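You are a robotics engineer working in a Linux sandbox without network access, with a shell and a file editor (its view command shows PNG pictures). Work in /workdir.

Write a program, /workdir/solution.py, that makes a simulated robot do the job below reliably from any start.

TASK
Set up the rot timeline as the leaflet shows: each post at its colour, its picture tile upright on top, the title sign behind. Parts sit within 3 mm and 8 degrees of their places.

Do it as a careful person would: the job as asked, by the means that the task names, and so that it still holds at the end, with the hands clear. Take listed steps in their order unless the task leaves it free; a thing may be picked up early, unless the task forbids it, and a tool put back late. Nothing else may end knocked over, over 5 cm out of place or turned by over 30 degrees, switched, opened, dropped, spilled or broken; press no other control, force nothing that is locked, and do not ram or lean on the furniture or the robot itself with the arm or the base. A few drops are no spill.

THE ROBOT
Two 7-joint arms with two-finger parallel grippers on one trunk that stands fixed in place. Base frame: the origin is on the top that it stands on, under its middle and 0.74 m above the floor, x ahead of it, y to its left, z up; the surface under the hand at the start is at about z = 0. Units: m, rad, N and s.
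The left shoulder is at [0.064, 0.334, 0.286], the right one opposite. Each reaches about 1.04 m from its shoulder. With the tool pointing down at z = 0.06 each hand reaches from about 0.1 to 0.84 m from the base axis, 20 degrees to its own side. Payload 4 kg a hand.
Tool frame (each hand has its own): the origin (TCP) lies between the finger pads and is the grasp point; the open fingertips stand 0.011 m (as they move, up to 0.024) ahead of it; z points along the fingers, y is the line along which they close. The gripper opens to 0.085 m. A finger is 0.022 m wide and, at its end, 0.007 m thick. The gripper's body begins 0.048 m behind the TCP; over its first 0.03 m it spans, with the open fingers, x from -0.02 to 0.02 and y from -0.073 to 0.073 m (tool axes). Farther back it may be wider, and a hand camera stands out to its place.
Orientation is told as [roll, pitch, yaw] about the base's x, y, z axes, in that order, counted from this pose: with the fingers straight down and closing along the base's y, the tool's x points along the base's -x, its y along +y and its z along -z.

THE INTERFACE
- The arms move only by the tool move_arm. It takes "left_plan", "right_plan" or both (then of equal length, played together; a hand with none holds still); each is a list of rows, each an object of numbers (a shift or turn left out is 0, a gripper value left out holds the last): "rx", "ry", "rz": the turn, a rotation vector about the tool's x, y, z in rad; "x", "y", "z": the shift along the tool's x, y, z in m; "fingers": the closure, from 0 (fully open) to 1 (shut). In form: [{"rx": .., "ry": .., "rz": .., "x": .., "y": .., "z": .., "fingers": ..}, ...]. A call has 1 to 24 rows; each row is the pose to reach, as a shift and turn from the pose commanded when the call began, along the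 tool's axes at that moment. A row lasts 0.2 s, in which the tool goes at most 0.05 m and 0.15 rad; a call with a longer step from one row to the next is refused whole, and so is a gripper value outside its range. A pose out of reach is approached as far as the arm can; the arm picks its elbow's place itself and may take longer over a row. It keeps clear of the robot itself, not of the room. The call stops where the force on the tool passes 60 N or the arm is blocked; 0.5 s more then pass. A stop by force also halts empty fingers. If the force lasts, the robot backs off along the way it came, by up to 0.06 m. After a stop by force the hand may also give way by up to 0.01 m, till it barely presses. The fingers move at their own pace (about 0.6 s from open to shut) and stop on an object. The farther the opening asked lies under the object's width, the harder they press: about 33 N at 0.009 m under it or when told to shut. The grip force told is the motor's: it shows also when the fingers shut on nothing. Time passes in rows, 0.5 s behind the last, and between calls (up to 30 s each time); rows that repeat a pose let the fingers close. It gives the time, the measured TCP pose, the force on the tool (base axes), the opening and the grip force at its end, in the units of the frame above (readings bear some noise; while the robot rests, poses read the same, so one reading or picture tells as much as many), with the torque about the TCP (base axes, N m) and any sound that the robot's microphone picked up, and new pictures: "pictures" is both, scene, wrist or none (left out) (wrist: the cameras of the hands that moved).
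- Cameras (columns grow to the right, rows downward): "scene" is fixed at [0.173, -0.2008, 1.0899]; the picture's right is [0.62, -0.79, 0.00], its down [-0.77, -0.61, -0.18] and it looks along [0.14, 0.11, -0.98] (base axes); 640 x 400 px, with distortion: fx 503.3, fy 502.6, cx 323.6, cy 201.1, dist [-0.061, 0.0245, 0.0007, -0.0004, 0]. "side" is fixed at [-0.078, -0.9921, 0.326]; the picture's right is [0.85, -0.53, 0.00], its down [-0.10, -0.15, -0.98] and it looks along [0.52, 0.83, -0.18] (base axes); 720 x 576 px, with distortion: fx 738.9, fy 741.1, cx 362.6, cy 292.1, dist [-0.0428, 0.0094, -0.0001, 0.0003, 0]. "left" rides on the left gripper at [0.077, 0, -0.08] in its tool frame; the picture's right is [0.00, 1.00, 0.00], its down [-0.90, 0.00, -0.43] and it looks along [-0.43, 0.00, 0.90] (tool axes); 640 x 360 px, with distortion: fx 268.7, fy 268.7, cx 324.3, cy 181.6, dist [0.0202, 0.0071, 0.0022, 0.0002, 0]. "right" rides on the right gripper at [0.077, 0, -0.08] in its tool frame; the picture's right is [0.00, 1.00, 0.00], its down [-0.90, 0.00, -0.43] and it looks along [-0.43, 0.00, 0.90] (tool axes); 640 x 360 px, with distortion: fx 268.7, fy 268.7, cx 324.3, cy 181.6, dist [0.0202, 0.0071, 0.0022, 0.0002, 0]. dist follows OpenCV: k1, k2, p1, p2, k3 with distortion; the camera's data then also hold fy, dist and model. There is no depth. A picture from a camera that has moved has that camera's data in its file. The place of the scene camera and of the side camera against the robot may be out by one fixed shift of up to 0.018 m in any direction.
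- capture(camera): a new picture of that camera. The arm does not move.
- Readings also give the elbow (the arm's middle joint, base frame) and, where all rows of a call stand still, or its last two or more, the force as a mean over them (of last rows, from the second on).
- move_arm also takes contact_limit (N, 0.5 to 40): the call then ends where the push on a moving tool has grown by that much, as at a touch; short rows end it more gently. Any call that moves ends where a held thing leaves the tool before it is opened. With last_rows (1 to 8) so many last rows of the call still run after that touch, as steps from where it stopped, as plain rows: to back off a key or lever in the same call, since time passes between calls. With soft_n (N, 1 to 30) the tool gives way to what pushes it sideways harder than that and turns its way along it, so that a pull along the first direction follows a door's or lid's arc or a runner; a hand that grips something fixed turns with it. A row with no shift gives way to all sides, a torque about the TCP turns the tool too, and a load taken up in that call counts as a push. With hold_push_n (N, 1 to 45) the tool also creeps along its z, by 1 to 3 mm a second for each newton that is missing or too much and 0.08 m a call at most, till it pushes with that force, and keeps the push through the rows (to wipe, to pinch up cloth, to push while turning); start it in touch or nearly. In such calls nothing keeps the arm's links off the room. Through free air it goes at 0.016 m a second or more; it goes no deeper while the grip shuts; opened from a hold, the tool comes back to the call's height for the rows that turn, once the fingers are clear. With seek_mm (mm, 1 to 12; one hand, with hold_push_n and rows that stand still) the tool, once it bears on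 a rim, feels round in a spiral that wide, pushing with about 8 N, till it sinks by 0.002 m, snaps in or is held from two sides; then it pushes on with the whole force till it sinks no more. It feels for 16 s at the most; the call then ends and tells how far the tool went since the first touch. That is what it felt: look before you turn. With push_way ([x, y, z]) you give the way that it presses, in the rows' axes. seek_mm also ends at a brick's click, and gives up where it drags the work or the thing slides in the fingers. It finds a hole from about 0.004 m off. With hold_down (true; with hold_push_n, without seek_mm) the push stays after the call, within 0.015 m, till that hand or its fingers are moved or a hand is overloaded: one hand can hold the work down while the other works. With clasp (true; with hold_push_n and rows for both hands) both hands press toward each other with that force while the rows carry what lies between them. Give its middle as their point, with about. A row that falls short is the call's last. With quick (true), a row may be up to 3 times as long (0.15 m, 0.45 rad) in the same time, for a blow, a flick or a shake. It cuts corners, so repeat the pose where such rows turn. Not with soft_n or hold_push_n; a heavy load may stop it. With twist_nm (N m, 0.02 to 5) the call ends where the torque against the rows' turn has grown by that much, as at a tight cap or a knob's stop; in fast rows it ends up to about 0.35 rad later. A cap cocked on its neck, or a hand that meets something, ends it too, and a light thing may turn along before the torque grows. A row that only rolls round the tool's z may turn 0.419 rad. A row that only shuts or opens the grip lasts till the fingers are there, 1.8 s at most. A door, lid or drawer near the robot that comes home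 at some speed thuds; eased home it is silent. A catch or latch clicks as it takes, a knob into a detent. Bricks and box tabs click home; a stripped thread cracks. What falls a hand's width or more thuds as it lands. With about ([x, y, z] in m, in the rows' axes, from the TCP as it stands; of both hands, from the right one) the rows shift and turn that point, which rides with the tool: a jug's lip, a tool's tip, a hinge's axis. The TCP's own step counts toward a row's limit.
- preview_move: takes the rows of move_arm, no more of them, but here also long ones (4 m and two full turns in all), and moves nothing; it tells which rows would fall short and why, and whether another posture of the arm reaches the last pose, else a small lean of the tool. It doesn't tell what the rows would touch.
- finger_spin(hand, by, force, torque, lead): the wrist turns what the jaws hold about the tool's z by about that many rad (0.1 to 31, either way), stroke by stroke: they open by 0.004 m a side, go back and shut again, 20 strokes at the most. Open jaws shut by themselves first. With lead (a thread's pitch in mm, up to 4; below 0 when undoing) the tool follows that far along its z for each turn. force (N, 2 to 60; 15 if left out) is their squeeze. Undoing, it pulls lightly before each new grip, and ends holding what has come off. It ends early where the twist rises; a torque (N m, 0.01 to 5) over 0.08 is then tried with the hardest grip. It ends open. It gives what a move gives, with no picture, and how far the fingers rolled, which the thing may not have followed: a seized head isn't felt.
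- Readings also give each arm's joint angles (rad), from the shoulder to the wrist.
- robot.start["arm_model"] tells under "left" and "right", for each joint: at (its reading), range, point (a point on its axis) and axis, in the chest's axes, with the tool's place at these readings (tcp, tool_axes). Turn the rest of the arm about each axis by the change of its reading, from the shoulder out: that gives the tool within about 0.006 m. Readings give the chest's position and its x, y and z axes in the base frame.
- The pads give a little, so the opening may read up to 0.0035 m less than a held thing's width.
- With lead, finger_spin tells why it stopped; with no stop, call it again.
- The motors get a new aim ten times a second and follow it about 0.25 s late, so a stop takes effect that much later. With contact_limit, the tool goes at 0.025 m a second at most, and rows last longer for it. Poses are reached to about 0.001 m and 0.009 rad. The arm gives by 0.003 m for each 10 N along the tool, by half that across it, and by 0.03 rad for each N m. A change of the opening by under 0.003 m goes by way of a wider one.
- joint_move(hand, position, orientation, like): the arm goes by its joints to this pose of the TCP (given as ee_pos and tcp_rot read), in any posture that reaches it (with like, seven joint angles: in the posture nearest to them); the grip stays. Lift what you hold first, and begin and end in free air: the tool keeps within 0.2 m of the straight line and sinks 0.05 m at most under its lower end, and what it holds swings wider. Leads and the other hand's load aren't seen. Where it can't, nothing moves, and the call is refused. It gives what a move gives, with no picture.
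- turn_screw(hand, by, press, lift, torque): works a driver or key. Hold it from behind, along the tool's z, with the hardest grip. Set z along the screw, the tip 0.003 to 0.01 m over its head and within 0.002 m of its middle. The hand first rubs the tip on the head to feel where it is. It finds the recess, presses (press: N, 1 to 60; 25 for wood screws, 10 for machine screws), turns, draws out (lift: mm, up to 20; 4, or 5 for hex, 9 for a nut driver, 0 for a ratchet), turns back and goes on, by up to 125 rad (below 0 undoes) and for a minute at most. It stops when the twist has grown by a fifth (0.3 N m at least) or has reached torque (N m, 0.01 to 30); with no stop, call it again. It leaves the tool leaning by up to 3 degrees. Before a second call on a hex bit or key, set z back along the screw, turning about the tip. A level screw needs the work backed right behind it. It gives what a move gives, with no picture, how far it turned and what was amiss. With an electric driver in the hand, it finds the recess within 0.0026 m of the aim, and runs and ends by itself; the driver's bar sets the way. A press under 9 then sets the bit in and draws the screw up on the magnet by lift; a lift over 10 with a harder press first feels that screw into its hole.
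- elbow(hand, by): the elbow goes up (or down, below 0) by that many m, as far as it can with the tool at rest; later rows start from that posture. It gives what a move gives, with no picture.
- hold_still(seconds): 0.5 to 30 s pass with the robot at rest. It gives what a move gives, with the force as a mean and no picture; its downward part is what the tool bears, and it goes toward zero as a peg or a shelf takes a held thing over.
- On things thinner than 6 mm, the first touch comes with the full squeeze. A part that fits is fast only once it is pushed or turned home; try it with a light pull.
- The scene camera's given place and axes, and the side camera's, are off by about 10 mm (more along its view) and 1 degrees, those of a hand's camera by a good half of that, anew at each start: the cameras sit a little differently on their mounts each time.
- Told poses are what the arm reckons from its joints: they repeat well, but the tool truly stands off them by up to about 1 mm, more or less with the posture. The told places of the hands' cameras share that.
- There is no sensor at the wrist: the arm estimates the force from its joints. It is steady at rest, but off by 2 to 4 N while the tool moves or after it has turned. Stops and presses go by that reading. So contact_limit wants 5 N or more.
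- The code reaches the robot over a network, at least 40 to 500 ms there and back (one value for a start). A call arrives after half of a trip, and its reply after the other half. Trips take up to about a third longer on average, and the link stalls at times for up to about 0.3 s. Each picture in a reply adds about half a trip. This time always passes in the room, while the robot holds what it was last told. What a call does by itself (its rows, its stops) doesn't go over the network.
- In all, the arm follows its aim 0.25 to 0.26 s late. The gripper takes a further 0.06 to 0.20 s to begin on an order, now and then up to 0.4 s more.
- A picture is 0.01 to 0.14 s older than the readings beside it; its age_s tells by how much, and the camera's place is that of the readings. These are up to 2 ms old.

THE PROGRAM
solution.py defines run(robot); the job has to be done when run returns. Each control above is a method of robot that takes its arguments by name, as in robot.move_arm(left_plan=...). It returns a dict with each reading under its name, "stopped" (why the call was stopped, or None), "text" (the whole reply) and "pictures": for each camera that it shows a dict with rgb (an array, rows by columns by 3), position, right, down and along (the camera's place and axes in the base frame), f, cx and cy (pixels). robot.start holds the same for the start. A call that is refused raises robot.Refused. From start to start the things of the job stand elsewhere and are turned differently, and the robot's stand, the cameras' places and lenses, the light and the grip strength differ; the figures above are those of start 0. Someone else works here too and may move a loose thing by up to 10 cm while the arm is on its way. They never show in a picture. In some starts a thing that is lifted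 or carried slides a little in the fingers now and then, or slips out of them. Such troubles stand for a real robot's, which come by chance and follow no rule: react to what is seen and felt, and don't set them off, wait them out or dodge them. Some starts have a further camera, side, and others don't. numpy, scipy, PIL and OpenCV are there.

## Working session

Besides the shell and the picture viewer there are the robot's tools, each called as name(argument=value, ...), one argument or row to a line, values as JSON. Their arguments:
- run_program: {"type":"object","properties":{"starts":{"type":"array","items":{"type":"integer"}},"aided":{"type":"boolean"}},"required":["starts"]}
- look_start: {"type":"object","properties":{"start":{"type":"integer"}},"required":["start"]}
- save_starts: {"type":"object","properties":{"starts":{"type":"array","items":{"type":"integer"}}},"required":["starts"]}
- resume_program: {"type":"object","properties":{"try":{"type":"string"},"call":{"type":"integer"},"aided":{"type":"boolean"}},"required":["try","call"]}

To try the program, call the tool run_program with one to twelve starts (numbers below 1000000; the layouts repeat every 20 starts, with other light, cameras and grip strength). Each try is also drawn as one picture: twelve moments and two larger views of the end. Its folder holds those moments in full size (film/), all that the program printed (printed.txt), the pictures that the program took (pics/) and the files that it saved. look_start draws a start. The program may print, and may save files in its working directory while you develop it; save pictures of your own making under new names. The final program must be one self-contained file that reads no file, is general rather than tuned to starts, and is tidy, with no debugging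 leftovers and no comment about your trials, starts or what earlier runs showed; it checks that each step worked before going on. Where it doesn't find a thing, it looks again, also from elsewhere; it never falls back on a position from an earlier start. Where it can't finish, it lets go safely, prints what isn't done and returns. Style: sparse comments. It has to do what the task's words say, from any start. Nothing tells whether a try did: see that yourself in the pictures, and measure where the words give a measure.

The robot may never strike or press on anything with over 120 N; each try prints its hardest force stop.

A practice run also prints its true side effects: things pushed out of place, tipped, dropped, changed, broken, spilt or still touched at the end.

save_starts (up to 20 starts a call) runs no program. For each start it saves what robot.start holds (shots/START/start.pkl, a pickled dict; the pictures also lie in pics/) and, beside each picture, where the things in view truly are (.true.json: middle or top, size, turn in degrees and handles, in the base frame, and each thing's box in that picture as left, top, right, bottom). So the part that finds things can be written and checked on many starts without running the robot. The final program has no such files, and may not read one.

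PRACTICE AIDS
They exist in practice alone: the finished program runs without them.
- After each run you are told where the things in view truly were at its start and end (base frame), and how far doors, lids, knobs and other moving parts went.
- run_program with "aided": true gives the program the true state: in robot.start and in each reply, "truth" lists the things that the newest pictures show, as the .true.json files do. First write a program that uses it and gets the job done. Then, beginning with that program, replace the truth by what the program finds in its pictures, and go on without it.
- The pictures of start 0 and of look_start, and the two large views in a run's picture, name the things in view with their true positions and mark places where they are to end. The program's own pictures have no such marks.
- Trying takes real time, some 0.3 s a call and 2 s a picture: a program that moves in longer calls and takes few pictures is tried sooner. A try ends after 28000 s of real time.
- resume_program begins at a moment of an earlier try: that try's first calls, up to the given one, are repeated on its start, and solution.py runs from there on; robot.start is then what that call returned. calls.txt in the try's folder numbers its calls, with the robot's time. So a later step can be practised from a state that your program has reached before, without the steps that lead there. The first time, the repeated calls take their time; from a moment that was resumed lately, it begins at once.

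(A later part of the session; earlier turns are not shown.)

```bash
cd /workdir && wc -l src/*.py && ls runs | tail -20 && cat dev/build.sh && cat src/a_geom.py
```

```text
  216 src/a_geom.py
  279 src/b_vision.py
  156 src/c_arm.py
  671 src/d_job.py
 1322 total
014_start45
014_start47
014_start51
015_start18
015_start43
015_start45
016_start60
016_start62
016_start65
016_start66
016_start70
016_start71
016_start72
016_start77
017_start80
017_start81
017_start83
017_start85
017_start90
017_start91
#!/bin/bash
# build.sh            -> clean solution ; build.sh dev [exp.py] -> with harness
cd /workdir; cat src/*.py > solution.py
if [ "$1" = dev ]; then cat dev/harness.py $2 >> solution.py; fi
python3 -c "import ast;ast.parse(open('/workdir/solution.py').read())"; wc -l solution.py
"""Builds the rot timeline: six posts, their picture tiles, then the title sign. Lengths are in mm."""
import itertools
from contextlib import suppress

import cv2
import numpy as np
from scipy.ndimage import gaussian_filter1d
from scipy.optimize import least_squares, linear_sum_assignment
from scipy.spatial.transform import Rotation

inv, norm = np.linalg.inv, np.linalg.norm
DEG = np.pi / 180
RNG = np.random.default_rng(0)


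class Trouble(Exception):
    """A step did not work."""


class OutOfReach(Trouble):
    """An arm did not get to where it was sent."""


class Impasse(Trouble):
    """A step cannot work as things lie now."""


# ---------------------------------------------------------------- geometry

def frame(shift=(0, 0, 0), turn=(0, 0, 0)):
    shift = np.asarray(shift, float)
    pose = np.zeros(shift.shape[:-1] + (4, 4))
    pose[..., :3, :3] = Rotation.from_rotvec(turn).as_matrix()
    pose[..., :3, 3], pose[..., 3, 3] = shift, 1
    return pose


def axes(x, y, z, shift=(0, 0, 0)):
    return frame(shift, Rotation.from_matrix(np.column_stack([x, y, z])).as_rotvec())


def at(x=0, y=0, z=0):
    return frame((x, y, z))


def spun(x=0, y=0, z=0):
    return frame(turn=(x, y, z))


def apply(pose, points):
    return points @ np.swapaxes(pose[..., :3, :3], -1, -2) + pose[..., None, :3, 3]


def turn_of(pose):
    return Rotation.from_matrix(pose[..., :3, :3]).as_rotvec()


def wrap(angle):
    return (angle + np.pi) % (2 * np.pi) - np.pi


def levelled(pose, pivot):
    """The pose with its most upright axis set plumb, if it nearly is."""
    axis = pose[:3, np.abs(pose[2, :3]).argmax()]
    turn = np.cross(axis * np.sign(axis[2]), [0, 0, 1])
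    point = (pose @ at(*pivot))[:3, 3]
    return frame(point, turn) @ at(*-point) @ pose if norm(turn) < 6 * DEG else pose


def block(x, y, long_x, long_y, low, high):
    return [[x - long_x / 2, y - long_y / 2, low], [x + long_x / 2, y + long_y / 2, high]]


def outline(boxes, spacing):
    """Points along the edges of boxes. For each also: its edge's direction, the way into its box,
    whether that box is flat (a mark on a surface), and a weight."""
    found = []
    for low, high in np.array(boxes, float):
        for axis in np.flatnonzero(high > low):
            way, end = np.eye(3)[axis], min(0.75 * spacing, (high[axis] - low[axis]) / 3)
            count = int((high[axis] - low[axis] - 2 * end) / spacing) + 2
            run = np.linspace(low[axis] + end, high[axis] - end, count)
            for point in itertools.product(*[run if k == axis else sorted({low[k], high[k]}) for k in range(3)]):
                inward = np.sign((low + high) / 2 - point) * (1 - way)
                found.append((*point, *way, *inward, (low == high).any(), count ** -0.7))
    found = np.reshape(found, (-1, 11))
    return found[:, :3], found[:, 3:6], found[:, 6:9], found[:, 9:10], found[:, 10]


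class Body:
    """A rigid thing made of boxes, with the outlines that it shows to a camera."""

    def __init__(self, boxes, pose=None, outlines=(), spacing=2.5):
        self.boxes, self.pose, self.spacing = np.array(boxes, float), pose, spacing
        self.points, self.ways, inwards, marked, self.weights = outline(outlines, spacing)
        self.darker = inwards * marked

    def hides(self, eye, points, grow):
        back = inv(self.pose)
        eye = apply(back, eye[None])[0]
        ray = (apply(back, points) - eye + 1e-9)[:, None]
        a, b = (self.boxes[:, 0] - grow - eye) / ray, (self.boxes[:, 1] + grow - eye) / ray
        enter, leave = np.minimum(a, b).max(2), np.maximum(a, b).min(2)
        return ((enter < leave) & (enter < 1) & (enter > 0)).any(1)

    def gap(self, other, poses):
        """Least clearance to another body at each of these poses (below 0: overlap)."""
        poses = inv(other.pose) @ np.reshape(poses, (-1, 4, 4))
        own = np.swapaxes(poses[:, :3, :3], 1, 2)
        fixed = np.broadcast_to(np.eye(3), own.shape)
        ways = np.concatenate([own, fixed, np.cross(own[:, :, None], fixed[:, None]).reshape(-1, 9, 3) + 1e-9], 1)
        ways /= norm(ways, axis=2, keepdims=True)
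        middle = ways @ np.swapaxes(apply(poses, self.boxes.mean(1)), 1, 2)
        reach = np.abs(ways @ poses[:, :3, :3]) @ np.ptp(self.boxes, axis=1).T / 2
        apart = np.abs(middle[..., None] - (ways @ other.boxes.mean(1).T)[:, :, None])
        apart -= reach[..., None] + (np.abs(ways) @ np.ptp(other.boxes, axis=1).T / 2)[:, :, None]
        return apart.max(1).min((1, 2))

    def corners(self):
        return np.array([list(itertools.product(*box.T)) for box in self.boxes])

    def height(self, xy):
        """The body's top over these points (0 beside it); meant for bodies that stand upright."""
        local = ((xy - self.pose[:2, 3]) @ self.pose[:2, :2])[..., None, :]
        over = ((local > self.boxes[:, 0, :2]) & (local < self.boxes[:, 1, :2])).all(-1)
        return (over * (self.boxes[:, 1, 2] + self.pose[2, 3])).max(-1)


def fingertips(width):
    """How far the fingertips stand ahead of the TCP at this opening."""
    return np.sqrt(57.5 ** 2 - (width / 2 - 5.5) ** 2) - 33


def hand_body(width, pose=None):
    tip, w = fingertips(width), width / 2
    finger = [[[-11, w, tip - 38], [11, w + 7.5, tip]],
              [[-11, w, tip - 38], [11, w + 15, tip - 19]],
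              [[-19.5, w, tip - 58], [19.5, w + 32, tip - 38]],
              [[-19.5, 0, -58], [19.5, min(w + 48, 73), min(tip - 50, -37)]]]
    mirrored = [[[a[0], -b[1], a[2]], [b[0], -a[1], b[2]]] for a, b in finger]
    return Body(finger + mirrored + [block(0, 0, 40, 126 + width / 4, -92, -48), block(0, 0, 92, 92, -330, -90),
                                     block(77, 0, 62, 36, -115, -73), block(-50, 0, 24, 36, -118, -80),
                                     block(60, 0, 50, 96, -170, -140)], pose)


# ---------------------------------------------------------------- the kit, measured from the middle of the base at table height

COLOURS = ['green', 'yellow', 'orange', 'red', 'purple', 'blue']
PAINTS = np.array([(53, 138, 42), (225, 186, 28), (231, 126, 36), (204, 54, 47), (121, 77, 170), (56, 104, 202)])
HUE_SPREADS = (35, 13, 13, 16, 35, 28)
# The share of red, green and blue light that a tile's border takes away, against the white panel inside it.
INKS = np.array([(59, 30, 75), (-2, 10, 99), (-2, 41, 91), (10, 63, 77), (50, 73, 46), (73, 64, 24)]) / 100
BROWN = (135, 85, 50)
STATIONS = [140 - 56 * i for i in range(6)]
BOARD_TOP, RACK_TOP, BASE_TOP = 8, 22, 30
LABEL_X, LABEL_TOP = -28, 30.8
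SIGN_SLOT = (33, 105)
POST_SITES = [(x, y, 11) for x in (45, 125) for y in (235, 295, 355)]
TILE_SITES = [(x, y, 14) for x in (45, 125) for y in (-235, -295, -355)]
SIGN_SITE, SIGN_RACK_TOP = (197, -295, 12), 28
TABLE = [block(0, 0, 3000, 3000, -50, 0)]
MAST = [block(50, 0, 90, 90, 0, 900)]
BOARD = [block(70, 0, 300, 800, 0, BOARD_TOP), block(85, 295, 120, 180, 0, RACK_TOP),
         block(85, -295, 120, 180, 0, RACK_TOP), block(197, -295, 26, 140, 0, SIGN_RACK_TOP)]
CLEATS = [block(x, y, 26, 26, 0, 14) for x in (-37, 37) for y in (-169, 169)]
BOARD_MIDDLE, BOARD_HALF = at(70, 0, BOARD_TOP), (159, 411)
LEAFLET = [block(385 + 15 * k, 0, 310 - 30 * k, 560, 0, 45 * (k + 1)) for k in range(6)]
BASE = [block(0, 0, 86, 350, BOARD_TOP, BASE_TOP)]
BASE_MARKS = ([block(0, y, 15, 15, BASE_TOP, BASE_TOP) for y in STATIONS]
              + [block(LABEL_X, y, 24.5, 53.2, LABEL_TOP, LABEL_TOP) for y in STATIONS]
              + [block(*SIGN_SLOT, 4, 121, BASE_TOP, BASE_TOP)])


class Part(Body):
    """A piece of the model. Its origin is under its foot, x runs through its thickness and z up."""

    def __init__(self, kind, index=0):
        self.kind, self.index, self.picture = kind, index, None
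        self.lost = self.done = self.put_off = False
        self.failures = self.misses = 0
        self.name = 'title sign' if kind == 'sign' else f'{COLOURS[index]} {kind}'
        self.thick, self.wide, self.tall, self.depth = {
            'post': (14, 48, 48 + 14 * index, 14), 'tile': (3, 40, 40, 10), 'sign': (3, 120, 135, 14)}[kind]
        # How far a hand draws back to be free of it, and how far it can slide in the fingers and still be held.
        self.standoff, self.slack = (65, 28) if kind == 'sign' else (40, 6)
        top, marks = self.tall, []
        boxes = [block(0, 0, 3, self.wide, 0, top)]
        if kind == 'post':
            boxes = [block(0, 0, 13.7, 47.6, top - 15.3, top), block(0, 0, 13.5, 13.5, 0, top - 15.3)]
            marks = [block(0, 0, 4, 41, top, top)]
        if kind == 'tile':
            marks = [block(x, 0, 0, 33, 3.5, 36.5) for x in (-1.5, 1.5)]
        super().__init__(boxes, None, boxes + marks, 5 if kind == 'sign' else 2)
        self.darker *= -1 if kind == 'tile' else 1
        self.rim = outline(boxes, 14) if kind == 'post' else outline([block(0, 0, 0, 33, 3.5, 36.5)], 7)

    def probes(self, poses, eye):
        """For each pose, pairs of points on and beside the part's colour, and how plainly the eye sees each pair."""
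        sight = apply(inv(poses), eye[None]) - [0, 0, self.tall / 2]
        sight /= norm(sight, axis=2, keepdims=True)
        points, ways, inwards = self.rim[:3]
        if self.kind == 'post':
            across = np.cross(ways, sight)
            weights = norm(across, axis=2) + 1e-6
            across *= (3 * np.sign((across * inwards).sum(2)) / weights)[..., None]
            weights *= (inwards * sight + ways).prod(2) < 0
            return apply(poses, points + across), apply(poses, points - across), weights
        on, off = points - 1.75 * inwards, points + 2 * inwards
        if self.kind == 'sign':
            on, off = [np.array([(0, y, z) for y in range(-50, 51, 20)]) for z in (22, 55)]
        face = 1.5 * np.sign(sight) * [1, 0, 0]
        weights = norm(np.cross(off - on, sight), axis=2) / norm(off - on, axis=1)
        return apply(poses, on + face), apply(poses, off + face), weights * np.minimum(3 * np.abs(sight[..., 0]), 1)

    def point(self, height):
        return (self.pose @ at(z=height))[:3, 3]
```

```bash
cd /workdir && cat src/b_vision.py
```

```text
# ---------------------------------------------------------------- vision

class View:
    """A picture with its camera's pose and lens."""

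    def __init__(self, picture, mount=np.eye(4), hand=None, gains=1):
        self.image = cv2.GaussianBlur(np.float32(picture['rgb'] * gains), (0, 0), 0.7)
        self.told = axes(picture['right'], picture['down'], picture['along'], 1000 * np.array(picture['position']))
        self.pose, self.hand = self.told @ mount, hand
        self.focus = np.array([picture['f'], picture.get('fy', picture['f'])])
        self.centre = np.array([picture['cx'], picture['cy']])
        self.lens = picture.get('dist', np.zeros(5))

    def project(self, points, pose=None):
        q = apply(inv(self.pose if pose is None else pose), points)
        x, y = np.moveaxis(q[..., :2] / np.maximum(q[..., 2:], 1), -1, 0)
        k1, k2, p1, p2, k3 = self.lens
        r = np.minimum(x * x + y * y, 3)
        g = 1 + r * (k1 + r * (k2 + r * k3))
        return np.stack([x * g + 2 * p1 * x * y + p2 * (r + 2 * x * x),
                         y * g + p1 * (r + 2 * y * y) + 2 * p2 * x * y], -1) * self.focus + self.centre

    def sample(self, pixels, image=None, border=cv2.BORDER_CONSTANT):
        return cv2.remap(self.image if image is None else image, pixels.astype(np.float32), None,
                         cv2.INTER_LINEAR, borderMode=border)

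    def sees(self, points, bodies):
        pixels = self.project(points)
        seen = ((pixels > 5) & (pixels < np.array(self.image.shape[1::-1]) - 6)).all(1)
        for body in bodies:
            seen &= ~body.hides(self.pose[:3, 3], points, -0.15)
        if self.hand is not None:
            seen &= ~self.hand.hides(self.pose[:3, 3], points, 0.8)
        return seen

    def cover(self, bodies):
        """The pixels that these bodies take up."""
        mask = np.zeros(self.image.shape[:2], np.uint8)
        for box in (box for body in bodies for box in apply(body.pose, body.corners())):
            if apply(inv(self.pose), box)[:, 2].min() > 5:
                cv2.fillConvexPoly(mask, cv2.convexHull(np.int32(np.rint(self.project(box)))), 1)
        return cv2.dilate(mask, np.ones((5, 5), np.uint8)) > 0

    def tint(self, part):
        """How much each pixel has of the part's colour, from 0 to 1."""
        def chroma(rgb):
            r, g, b = np.moveaxis(rgb, -1, 0)
            return (r - (g + b) / 2 + 0.866j * (g - b)) / (r + g + b + 80)

        ratio = chroma(self.image) / chroma(PAINTS[part.index])
        tint = np.minimum(np.abs(ratio), 1) * np.exp(-(np.angle(ratio, True) / HUE_SPREADS[part.index]) ** 2)
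        return np.clip((tint - 0.3) / 0.45, 0, 1)


def edge_profiles(view, body, others, nudges, offsets):
    """Edge strength across each visible outline point, how each nudge of the body moves that point, and its weight."""
    seen = view.sees(apply(body.pose, body.points), [body, *others])
    points, ways = body.points[seen], body.ways[seen]
    pixels = view.project(apply(body.pose, points))
    along = view.project(apply(body.pose, points + ways)) - pixels
    scale = norm(along, axis=1)
    along /= scale[:, None] + 1e-9
    across = along[:, ::-1] * [-1, 1]
    apart = pixels[None] - pixels[:, None]
    side, ahead = np.abs((apart * across[:, None]).sum(2)), np.abs((apart * along[:, None]).sum(2))
    beside = (side < 2.8) & (ahead < 5) & (np.abs(along @ along.T) > 0.9)
    weights = body.weights[seen] * scale ** 0.3 / np.maximum(1, beside @ (scale * body.spacing / 10))
    weights /= 1 + 3 * (beside & (side > 0.8)).any(1)
    clear = scale > 0.15
    if not clear.any():
        return np.zeros((0, len(offsets))), np.zeros((0, len(nudges))), np.zeros(0)
    points, pixels, along, across = points[clear], pixels[clear], along[clear], across[clear]
    line = pixels[:, None] + offsets[:, None] * across[:, None]
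    colour = np.mean([view.sample(line + k * along[:, None], border=cv2.BORDER_REPLICATE)
                      for k in (-1.5, -0.5, 0.5, 1.5)], 0)
    change = 4 * gaussian_filter1d(colour, 2, axis=1, order=1)
    darker = ((view.project(apply(body.pose, points + body.darker[seen][clear])) - pixels) * across).sum(1)
    strength = norm(change, axis=2) * (change.sum(2) * darker[:, None] < 1e-3)
    slopes = ((view.project(apply(body.pose @ nudges, points)) - pixels) * across).sum(2).T
    return strength, slopes, weights[clear]


def align(views, body, others, shift, turn, pivot=(0, 0, 0)):
    """Moves a body onto its edges in the views, from a pose known to about shift (mm) and turn (degrees)
    along its own axes. Returns the share of its outline that was found."""
    start, total = body.pose @ at(*pivot), np.zeros(6)
    sigma = np.r_[np.broadcast_to(shift, 3), np.broadcast_to(turn, 3) * DEG]
    steps = np.diag(sigma) / 100
    nudges = at(*pivot) @ frame(steps[:, :3], steps[:, 3:]) @ inv(at(*pivot))
    for span in (24, 24, 4, 4):
        offsets = np.arange(-span, span + 0.1, 0.25)
        profiles = [edge_profiles(view, body, others, nudges, offsets) for view in views]
        strength, slopes, weights = map(np.concatenate, zip(*profiles))
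        if len(slopes) < 8:
            return 0
        slopes, rows, move = 100 * slopes, np.arange(len(slopes)), np.zeros(6)
        floor = 1.5 + 1.5 * np.percentile(strength[strength > 0], 25)
        if span > 4:
            merit = np.maximum(strength - gaussian_filter1d(strength, 8, axis=1), 0)
            merit = merit / (merit + floor / 2)
            moves, spread = np.zeros((1, 6)), 1.3
            for blur, keep in ((5, 200), (4, 100), (3, 50), (3, 25), (3, 25), (2, 12), (2, 1)):
                scatter = RNG.normal(size=(2000, 6)) * RNG.choice([spread, 1.5], (2000, 6), p=[0.85, 0.15])
                moves = np.vstack([moves, moves[RNG.integers(len(moves), size=2000)] + scatter])
                cells = np.clip(np.rint(4 * (moves @ slopes.T + span)), 0, 8 * span).astype(int)
                score = 10 * gaussian_filter1d(merit, blur, axis=1)[rows, cells] @ weights
                score -= 0.5 * ((total + moves) ** 2).sum(1)
                moves, spread = moves[np.argsort(-score)[:keep]], spread / 2
            move = moves[0]
        for _ in range(6):
            near = np.abs(offsets - (slopes @ move)[:, None])[:, 1:-1] < 2
            a, b, c = strength[:, :-2], strength[:, 1:-1], strength[:, 2:]
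            peaks = b * (near & (b >= a) & (b > c))
            k = peaks.argmax(1)
            a, b, c = a[rows, k], b[rows, k], c[rows, k]
            edge = offsets[k + 1] + np.clip((a - c) / (8 * np.minimum(a - 2 * b + c, -1e-6)), -0.2, 0.2)
            miss = edge - slopes @ move
            found = peaks[rows, k] > floor
            weight = 12 * weights * found * b ** 2 / (b ** 2 + 9 * floor ** 2) / (1 + (miss / 0.5) ** 2)
            move = np.linalg.solve((slopes.T * weight) @ slopes + np.eye(6), (slopes.T * weight) @ edge - total)
        total += move
        body.pose = start @ frame((total * sigma)[:3], (total * sigma)[3:]) @ inv(at(*pivot))
    return np.average(found & (np.abs(miss) < 0.9), weights=weights)


def sheet(across, along):
    """A grid of points in the plane z = 0."""
    x, y = np.meshgrid(across, along, indexing='ij')
    return np.stack([x, y, 0 * x], -1)


def top_view(view, pose, half, cell):
    """The plane of a pose as if seen from above, out to half its size either way."""
    return view.sample(view.project(apply(pose, sheet(*[np.arange(-h, h + 1, cell) for h in half]))))


def spot(view, pattern, half, cell, near, reach, yaws):
    """Best match of a top view within reach of a pose: (score, pose)."""
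    opponent = np.float32([[1, -1, 0], [0.5, 0.5, -1], [0.15, 0.15, 0.15]]).T
    reach, best = cell * (reach // cell), (-1, near)
    for yaw in yaws:
        pose = near @ spun(z=yaw * DEG)
        seen = top_view(view, pose, np.add(half, reach), cell)
        match = cv2.matchTemplate(seen @ opponent, pattern @ opponent, cv2.TM_CCOEFF_NORMED)
        _, score, _, (j, i) = cv2.minMaxLoc(match)
        if score > best[0]:
            best = (score, pose @ at(cell * i - reach, cell * j - reach))
    return best


def spot_base(view, near, reach, yaws, cell):
    """Best match of the base's coloured strip and holes within reach of a pose: (score, pose)."""
    grid = sheet(np.arange(-42, 43, cell), np.arange(-174, 175, cell))
    pattern = np.full(grid.shape, BROWN, np.float32)
    inks = [(225, 215, 200)] + [(55, 30, 12)] * 6 + list(PAINTS) + [(55, 30, 12)]
    for (low, high), ink in zip([block(LABEL_X, 0, 26, 336, 0, 0)] + BASE_MARKS, inks):
        pattern[((grid[..., :2] >= low[:2]) & (grid[..., :2] <= high[:2])).all(2)] = ink
    pattern = cv2.GaussianBlur(pattern, (0, 0), 0.8)
    score, pose = spot(view, pattern, (42, 174), cell, near @ at(z=BASE_TOP), reach, yaws)
    return score, pose @ at(z=-BASE_TOP)


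def hand_eye(views, sightings):
    """The camera's mount and the base's pose that agree with the base as each view shows it."""
    points = outline(BASE_MARKS, 8)[0]
    seen = [v.sees(apply(pose, points), []) for v, pose in zip(views, sightings)]
    pixels = [v.project(apply(pose, points[k])) for v, pose, k in zip(views, sightings, seen)]

    def unpack(x):
        return frame(x[:3], x[3:6] * DEG), frame((x[6], x[7], 0), (0, 0, x[8] * DEG))

    def misses(x):
        mount, pose = unpack(x)
        return np.concatenate([(v.project(apply(pose, points[k]), v.told @ mount) - p).ravel()
                               for v, p, k in zip(views, pixels, seen)] + [x[:3] / 6, x[3:6]])

    fit = least_squares(misses, np.r_[np.zeros(6), sightings[0][:2, 3], turn_of(sightings[0])[2] / DEG])
    return (*unpack(fit.x), np.sqrt(np.mean(fit.fun ** 2)))


def balance(view, base):
    """Channel gains that give the labels on the base their own colours, but for a white sheen."""
    spots = sheet([-9, 9], np.arange(-20, 21, 4))
    seen = np.median([view.sample(view.project(apply(base @ at(LABEL_X, y, LABEL_TOP), spots))) for y in STATIONS], (1, 2))
    return least_squares(lambda x: (seen * x[:3] - x[3] - PAINTS).ravel(), [1, 1, 1, 0]).x[:3]


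class Evidence:
    """Rates poses of a part, up to 1, by how well its colour ends where it should in some views."""

    def __init__(self, part, views, lookalikes=(), screens=()):
        self.part, self.views, self.maps = part, views, []
        self.blur = 2.5 if part.kind == 'post' else 1
        for view in views:
            layers, free = view.image, ~view.cover([view.hand])
            if part.kind == 'post':
                layers = view.tint(part) * (1 - 0.8 * view.cover(lookalikes))
                free &= ~view.cover(screens) | (layers > 0.5)
            self.maps.append(np.float32(np.dstack([layers, free])))

    def contrast(self, on, off):
        if self.part.kind == 'post':
            return (on - off)[..., 0]
        taken = 1 - (on + 5) / (off + 5)
        size = taken @ INKS[self.part.index]
        return np.clip(size / 0.6, 0, 1) * np.exp(30 * (size / (norm(taken, axis=2) + 1e-6) - 1))

    def rate(self, poses, blur=0.3):
        maps, scores = [cv2.GaussianBlur(m, (0, 0), blur) for m in self.maps], []
        for chunk in np.array_split(poses, len(poses) // 2000 + 1):
            total = seen = 0
            for view, layers in zip(self.views, maps):
                *pair, weights = self.part.probes(chunk, view.pose[:3, 3])
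                on, off = (view.sample(view.project(points), layers) for points in pair)
                weights = weights * on[..., -1] * off[..., -1]
                total += (weights * self.contrast(on[..., :-1], off[..., :-1])).mean(1)
                seen += weights.mean(1)
            scores.append(total / np.maximum(seen, 0.2 * len(self.views)))
        return np.concatenate(scores)

    def climb(self, poses, shift, turn):
        """The best pose near these ones, and its score; shift and turn are the first round's scatter."""
        middle = at(z=self.part.tall / 2)
        for scale in 0.7 ** np.arange(6):
            noise = scale * RNG.normal(size=(2, 1500, 3))
            tries = poses[RNG.integers(len(poses), size=1500)] @ middle @ frame(shift * noise[0], turn * DEG * noise[1])
            poses = np.concatenate([poses, tries @ inv(middle)])
            scores = self.rate(poses, 0.3 + self.blur * scale)
            poses = poses[np.argsort(-scores)[:max(5, int(40 * scale ** 2))]]
        return poses[0], scores.max()

    def guesses(self, poses, apart, count):
        """A few distinct poses that fit well, with their scores, the best first."""
        poses, finds = poses[np.argsort(-self.rate(poses, 0.3 + self.blur))[:2000]], []
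        lever = 0 if self.part.kind == 'tile' else self.part.tall / 2
        while len(poses) and len(finds) < count:
            off = inv(poses[0]) @ poses
            near = (norm((poses - poses[0]) @ [0, 0, self.part.tall / 2, 1], axis=1)
                    + lever * norm(off[:, :3, 2] - [0, 0, 1], axis=1) + 20 * norm(off[:, 1:3, 0], axis=1)) < apart
            finds.append(self.climb(poses[near][:40], 3, 7))
            poses = poses[~near]
        return sorted(finds, key=lambda find: -find[1])


def resting_poses(part, centre, reach, supports, count):
    """Random ways for a part to lie, stand or lean on the supports round a point."""
    ways = Rotation.from_rotvec(np.pi / 2 * np.array([(0, 1, 0), (0, 1, 0), (1, 0, 0), (0, 0, 0)]))
    leans = RNG.normal(size=(count, 3)) * RNG.choice([0, 0, 0, 0.25, 0.25, 1.5], (count, 1))
    turns = (Rotation.from_rotvec(leans) * ways[RNG.integers(4, size=count)]).as_rotvec()
    places = np.c_[centre[:2] + RNG.uniform(-reach, reach, (count, 2)), np.zeros(count)]
    poses = frame(places, RNG.uniform(-np.pi, np.pi, (count, 1)) * [0, 0, 1]) @ frame(0 * turns, turns)
    poses = poses @ at(z=-part.tall / 2)
    span = np.arange(-reach - 100, reach + 100, 2.0)
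    ground = np.max([body.height(centre[:2] + sheet(span, span)[..., :2]) for body in supports], 0)
    points = apply(poses, np.r_[part.corners().reshape(-1, 3), [(x, 0, part.tall / 2) for x in (-part.thick / 2, part.thick / 2)]])
    i, j = np.moveaxis(np.rint((points[..., :2] - centre[:2] - span[0]) / 2).astype(int), -1, 0)
    poses[:, 2, 3] += (ground[i, j] - points[..., 2]).max(1)
    return poses


def tile_picture(view, pose, others):
    """The colours on the face of a tile that is turned to the camera; NaN where it is hidden."""
    if apply(inv(pose), view.pose[None, :3, 3])[0, 0] > 0:
        pose = pose @ spun(z=np.pi)
    run = np.arange(-14.0, 14.1)
    points = apply(pose @ at(-1.5, 0, 20) @ spun(y=-np.pi / 2), sheet(run, run))
    colours = np.log(view.sample(view.project(points)) + 10)
    colours[~view.sees(points.reshape(-1, 3), others).reshape(points.shape[:2])] = np.nan
    return colours


def likeness(a, b):
    both = ~np.isnan(a + b).any(2)
    if both.sum() < 200:
        return 0
    a, b = a[both] - a[both].mean(0), b[both] - b[both].mean(0)
    return (a * b).sum() / (norm(a) * norm(b) + 1e-9)
```

```bash
cd /workdir && cat src/c_arm.py
```

```text
# ---------------------------------------------------------------- arms

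DOWN = spun(y=np.pi)
CEILING = 245
OVERRUN = 90  # how far a hand goes on before it stops for a part that has slipped out


def pointing(yaw, x, y, z):
    return at(x, y, z) @ spun(z=yaw * DEG) @ DOWN


def raised(pose, z):
    return at(z=z - pose[2, 3]) @ pose


class Arm:
    def __init__(self, robot, side):
        self.robot, self.side, self.sign = robot, side, 1 if side == 'left' else -1
        self.shoulder = np.array([60, 330 * self.sign, 286])
        self.rest = self.mirrored(90, 290, 570, 220)
        self.mount, self.gains = np.eye(4), 1
        self.pose = self.held = self.grip = self.span = None
        self.read(robot.start)

    def mirrored(self, yaw, x, y, z):
        """A pose given for the left hand, as this hand would take it."""
        return pointing(yaw * self.sign, x, y * self.sign, z)

    def read(self, reply):
        before, turn = self.pose, Rotation.from_euler('xyz', reply[self.side + '_tcp_rot']).as_rotvec()
        self.pose = frame(1000 * np.array(reply[self.side + '_ee_pos']), turn) @ DOWN
        self.width = 1000 * reply[self.side + '_opening']
        self.joints = reply[self.side + '_joint angles']
        self.elbow = 1000 * np.array(reply[self.side + '_elbow']) - self.shoulder
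        if self.held:
            part = self.held
            part.pose = self.pose @ self.grip
            if self.width < 0.6 * self.span or 'left the tool' in (reply['stopped'] or ''):
                self.held, part.lost = None, True
                back = (before - self.pose)[:3, 3]
                part.pose = at(*back * min(1, OVERRUN / (norm(back) + 1))) @ part.pose
                raise Trouble(f'the {part.name} slipped out')
        return reply

    def body(self):
        return hand_body(self.width, self.pose)

    def look(self):
        picture = self.robot.capture(camera=self.side)['pictures'][self.side]
        return View(picture, self.mount, self.body(), self.gains)

    def wrist(self, pose):
        return (pose @ at(z=-309.5))[:3, 3] - self.shoulder

    def attitude(self, pose):
        """The tool's lean from straight down, its yaw, and how far that turns the last joint from its middle."""
        axis = np.cross([0, 0, -1], pose[:3, 2])
        lean = axis / (norm(axis) + 1e-9) * np.arctan2(norm(axis), -pose[2, 2])
        middle = np.pi + np.arctan2(*self.wrist(pose)[1::-1])
        twist = wrap(turn_of(frame(turn=-lean) @ pose @ DOWN)[2] - middle)
        return lean, middle + twist, twist

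    def strain(self, pose):
        return abs(self.attitude(pose)[2] + 0.8 * self.sign)

    def bend(self, pose):
        """The angle between forearm and tool with the elbow up."""
        wrist = self.wrist(pose)
        out = wrist / norm(wrist)
        up = np.cross(np.cross(out, [0, 0, 1]), out)
        angle = np.arccos(np.clip((wrist @ wrist + 314 ** 2 - 421 ** 2) / (628 * norm(wrist)), -1, 1))
        return np.arccos((np.cos(angle) * out - np.sin(angle) * up / norm(up)) @ pose[:3, 2])

    def reaches(self, pose, spare=0):
        wrist = self.wrist(pose)
        return (245 + spare < norm(wrist) < 700 and wrist[0] > 70 + 3 * spare and self.bend(pose) < 2
                and abs(self.attitude(pose)[2]) < (150 - spare) * DEG)

    def lifted(self, pose, z):
        """The pose raised to a height, or as far towards it as the wrist bends."""
        steps = (raised(pose, height) for height in np.arange(z, pose[2, 3], -6))
        return next((step for step in steps if self.bend(step) < 2), pose)

    def path(self, start, goal, step):
        (lean, yaw, _), (last_lean, last_yaw, _) = self.attitude(start), self.attitude(goal)
        swing = wrap(last_yaw - yaw) if abs(wrap(last_yaw - yaw)) < 0.3 else last_yaw - yaw
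        way = goal[:3, 3] - start[:3, 3]
        count = int(max(norm(way) / step, (norm(last_lean - lean) + abs(swing)) / 0.13)) + 1
        t = np.arange(1, count + 1)[:, None] / count
        return (frame(start[:3, 3] + t * way, lean + t * (last_lean - lean))
                @ frame(0 * t * way, (yaw + t * swing) * [0, 0, 1]) @ DOWN)

    def play(self, rows, **options):
        return self.read(self.robot.move_arm(**{self.side + '_plan': rows}, **options))['stopped']

    def go(self, goal, step=35, touch=None, turning=True, **options):
        """Moves straight to a pose. With touch (N) it ends at a contact, and tells whether there was one."""
        if touch:
            options['contact_limit'] = touch
        for _ in range(6):
            steps = inv(self.pose) @ self.path(self.pose, goal, step)
            rows = np.c_[steps[:, :3, 3] / 1000, turn_of(steps) * turning][:24].tolist()
            stopped = self.play([dict(zip(('x', 'y', 'z', 'rx', 'ry', 'rz'), row)) for row in rows], **options)
            if stopped and 'left the tool' in stopped:
                continue
            if stopped and touch:
                return True
            if stopped:
                raise Trouble(f'the {self.side} arm was stopped: {stopped}')
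            if len(steps) <= 24:
                return False

    def move(self, goal):
        for _ in range(4):
            off = inv(self.pose) @ goal
            if norm(off[:3, 3]) < 2.5 and norm(turn_of(off)) < 0.04:
                return
            self.go(goal)
            self.raise_elbow()
        raise OutOfReach(f'the {self.side} arm falls short')

    def shift(self, way, step=20, touch=None):
        return self.go(at(*way) @ self.pose, step, touch, turning=False)

    def wipe(self, way, force):
        self.go(at(*way) @ self.pose, 3, turning=False, hold_push_n=force, push_way=(-self.pose[2, :3]).tolist())

    def open(self, width):
        self.play([{'fingers': 1 - min(width, 85) / 85}])

    def raise_elbow(self):
        aside = np.cross(self.wrist(self.pose), [0, 0, 1])
        if abs(self.elbow @ aside) > 130 * norm(aside):
            self.read(self.robot.elbow(hand=self.side, by=0.3))

    def wound_up(self):
        return (np.abs(self.joints)[[0, 2, 4]] > [2.3, 1.6, 1.9]).any() or self.joints[5] < -0.8

    def unfold(self):
        """Brings the arm into its elbow-up posture, out on its own side."""
        x, y, z = self.pose[:3, 3]
        self.go(pointing(self.attitude(self.pose)[1] / DEG, x, y, np.clip(z, CEILING, 280)))
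        self.shift((min(330 - x, 0), 0, 0), 35)
        for out in (330, 350, 330, 370, 330, 350):
            place = np.array([310, out * self.sign, CEILING])
            self.shift(place - self.pose[:3, 3], 35)
            self.read(self.robot.elbow(hand=self.side, by=0.3))
            with suppress(self.robot.Refused):
                self.read(self.robot.joint_move(
                    hand=self.side, position=(place / 1000).tolist(), orientation=[0, 0, self.sign * np.pi / 2],
                    like=[0, 0, 0, 2.2, 0, 0.94, np.pi / 2]))
                break
        self.go(raised(self.rest, CEILING))
        self.go(self.rest)
```

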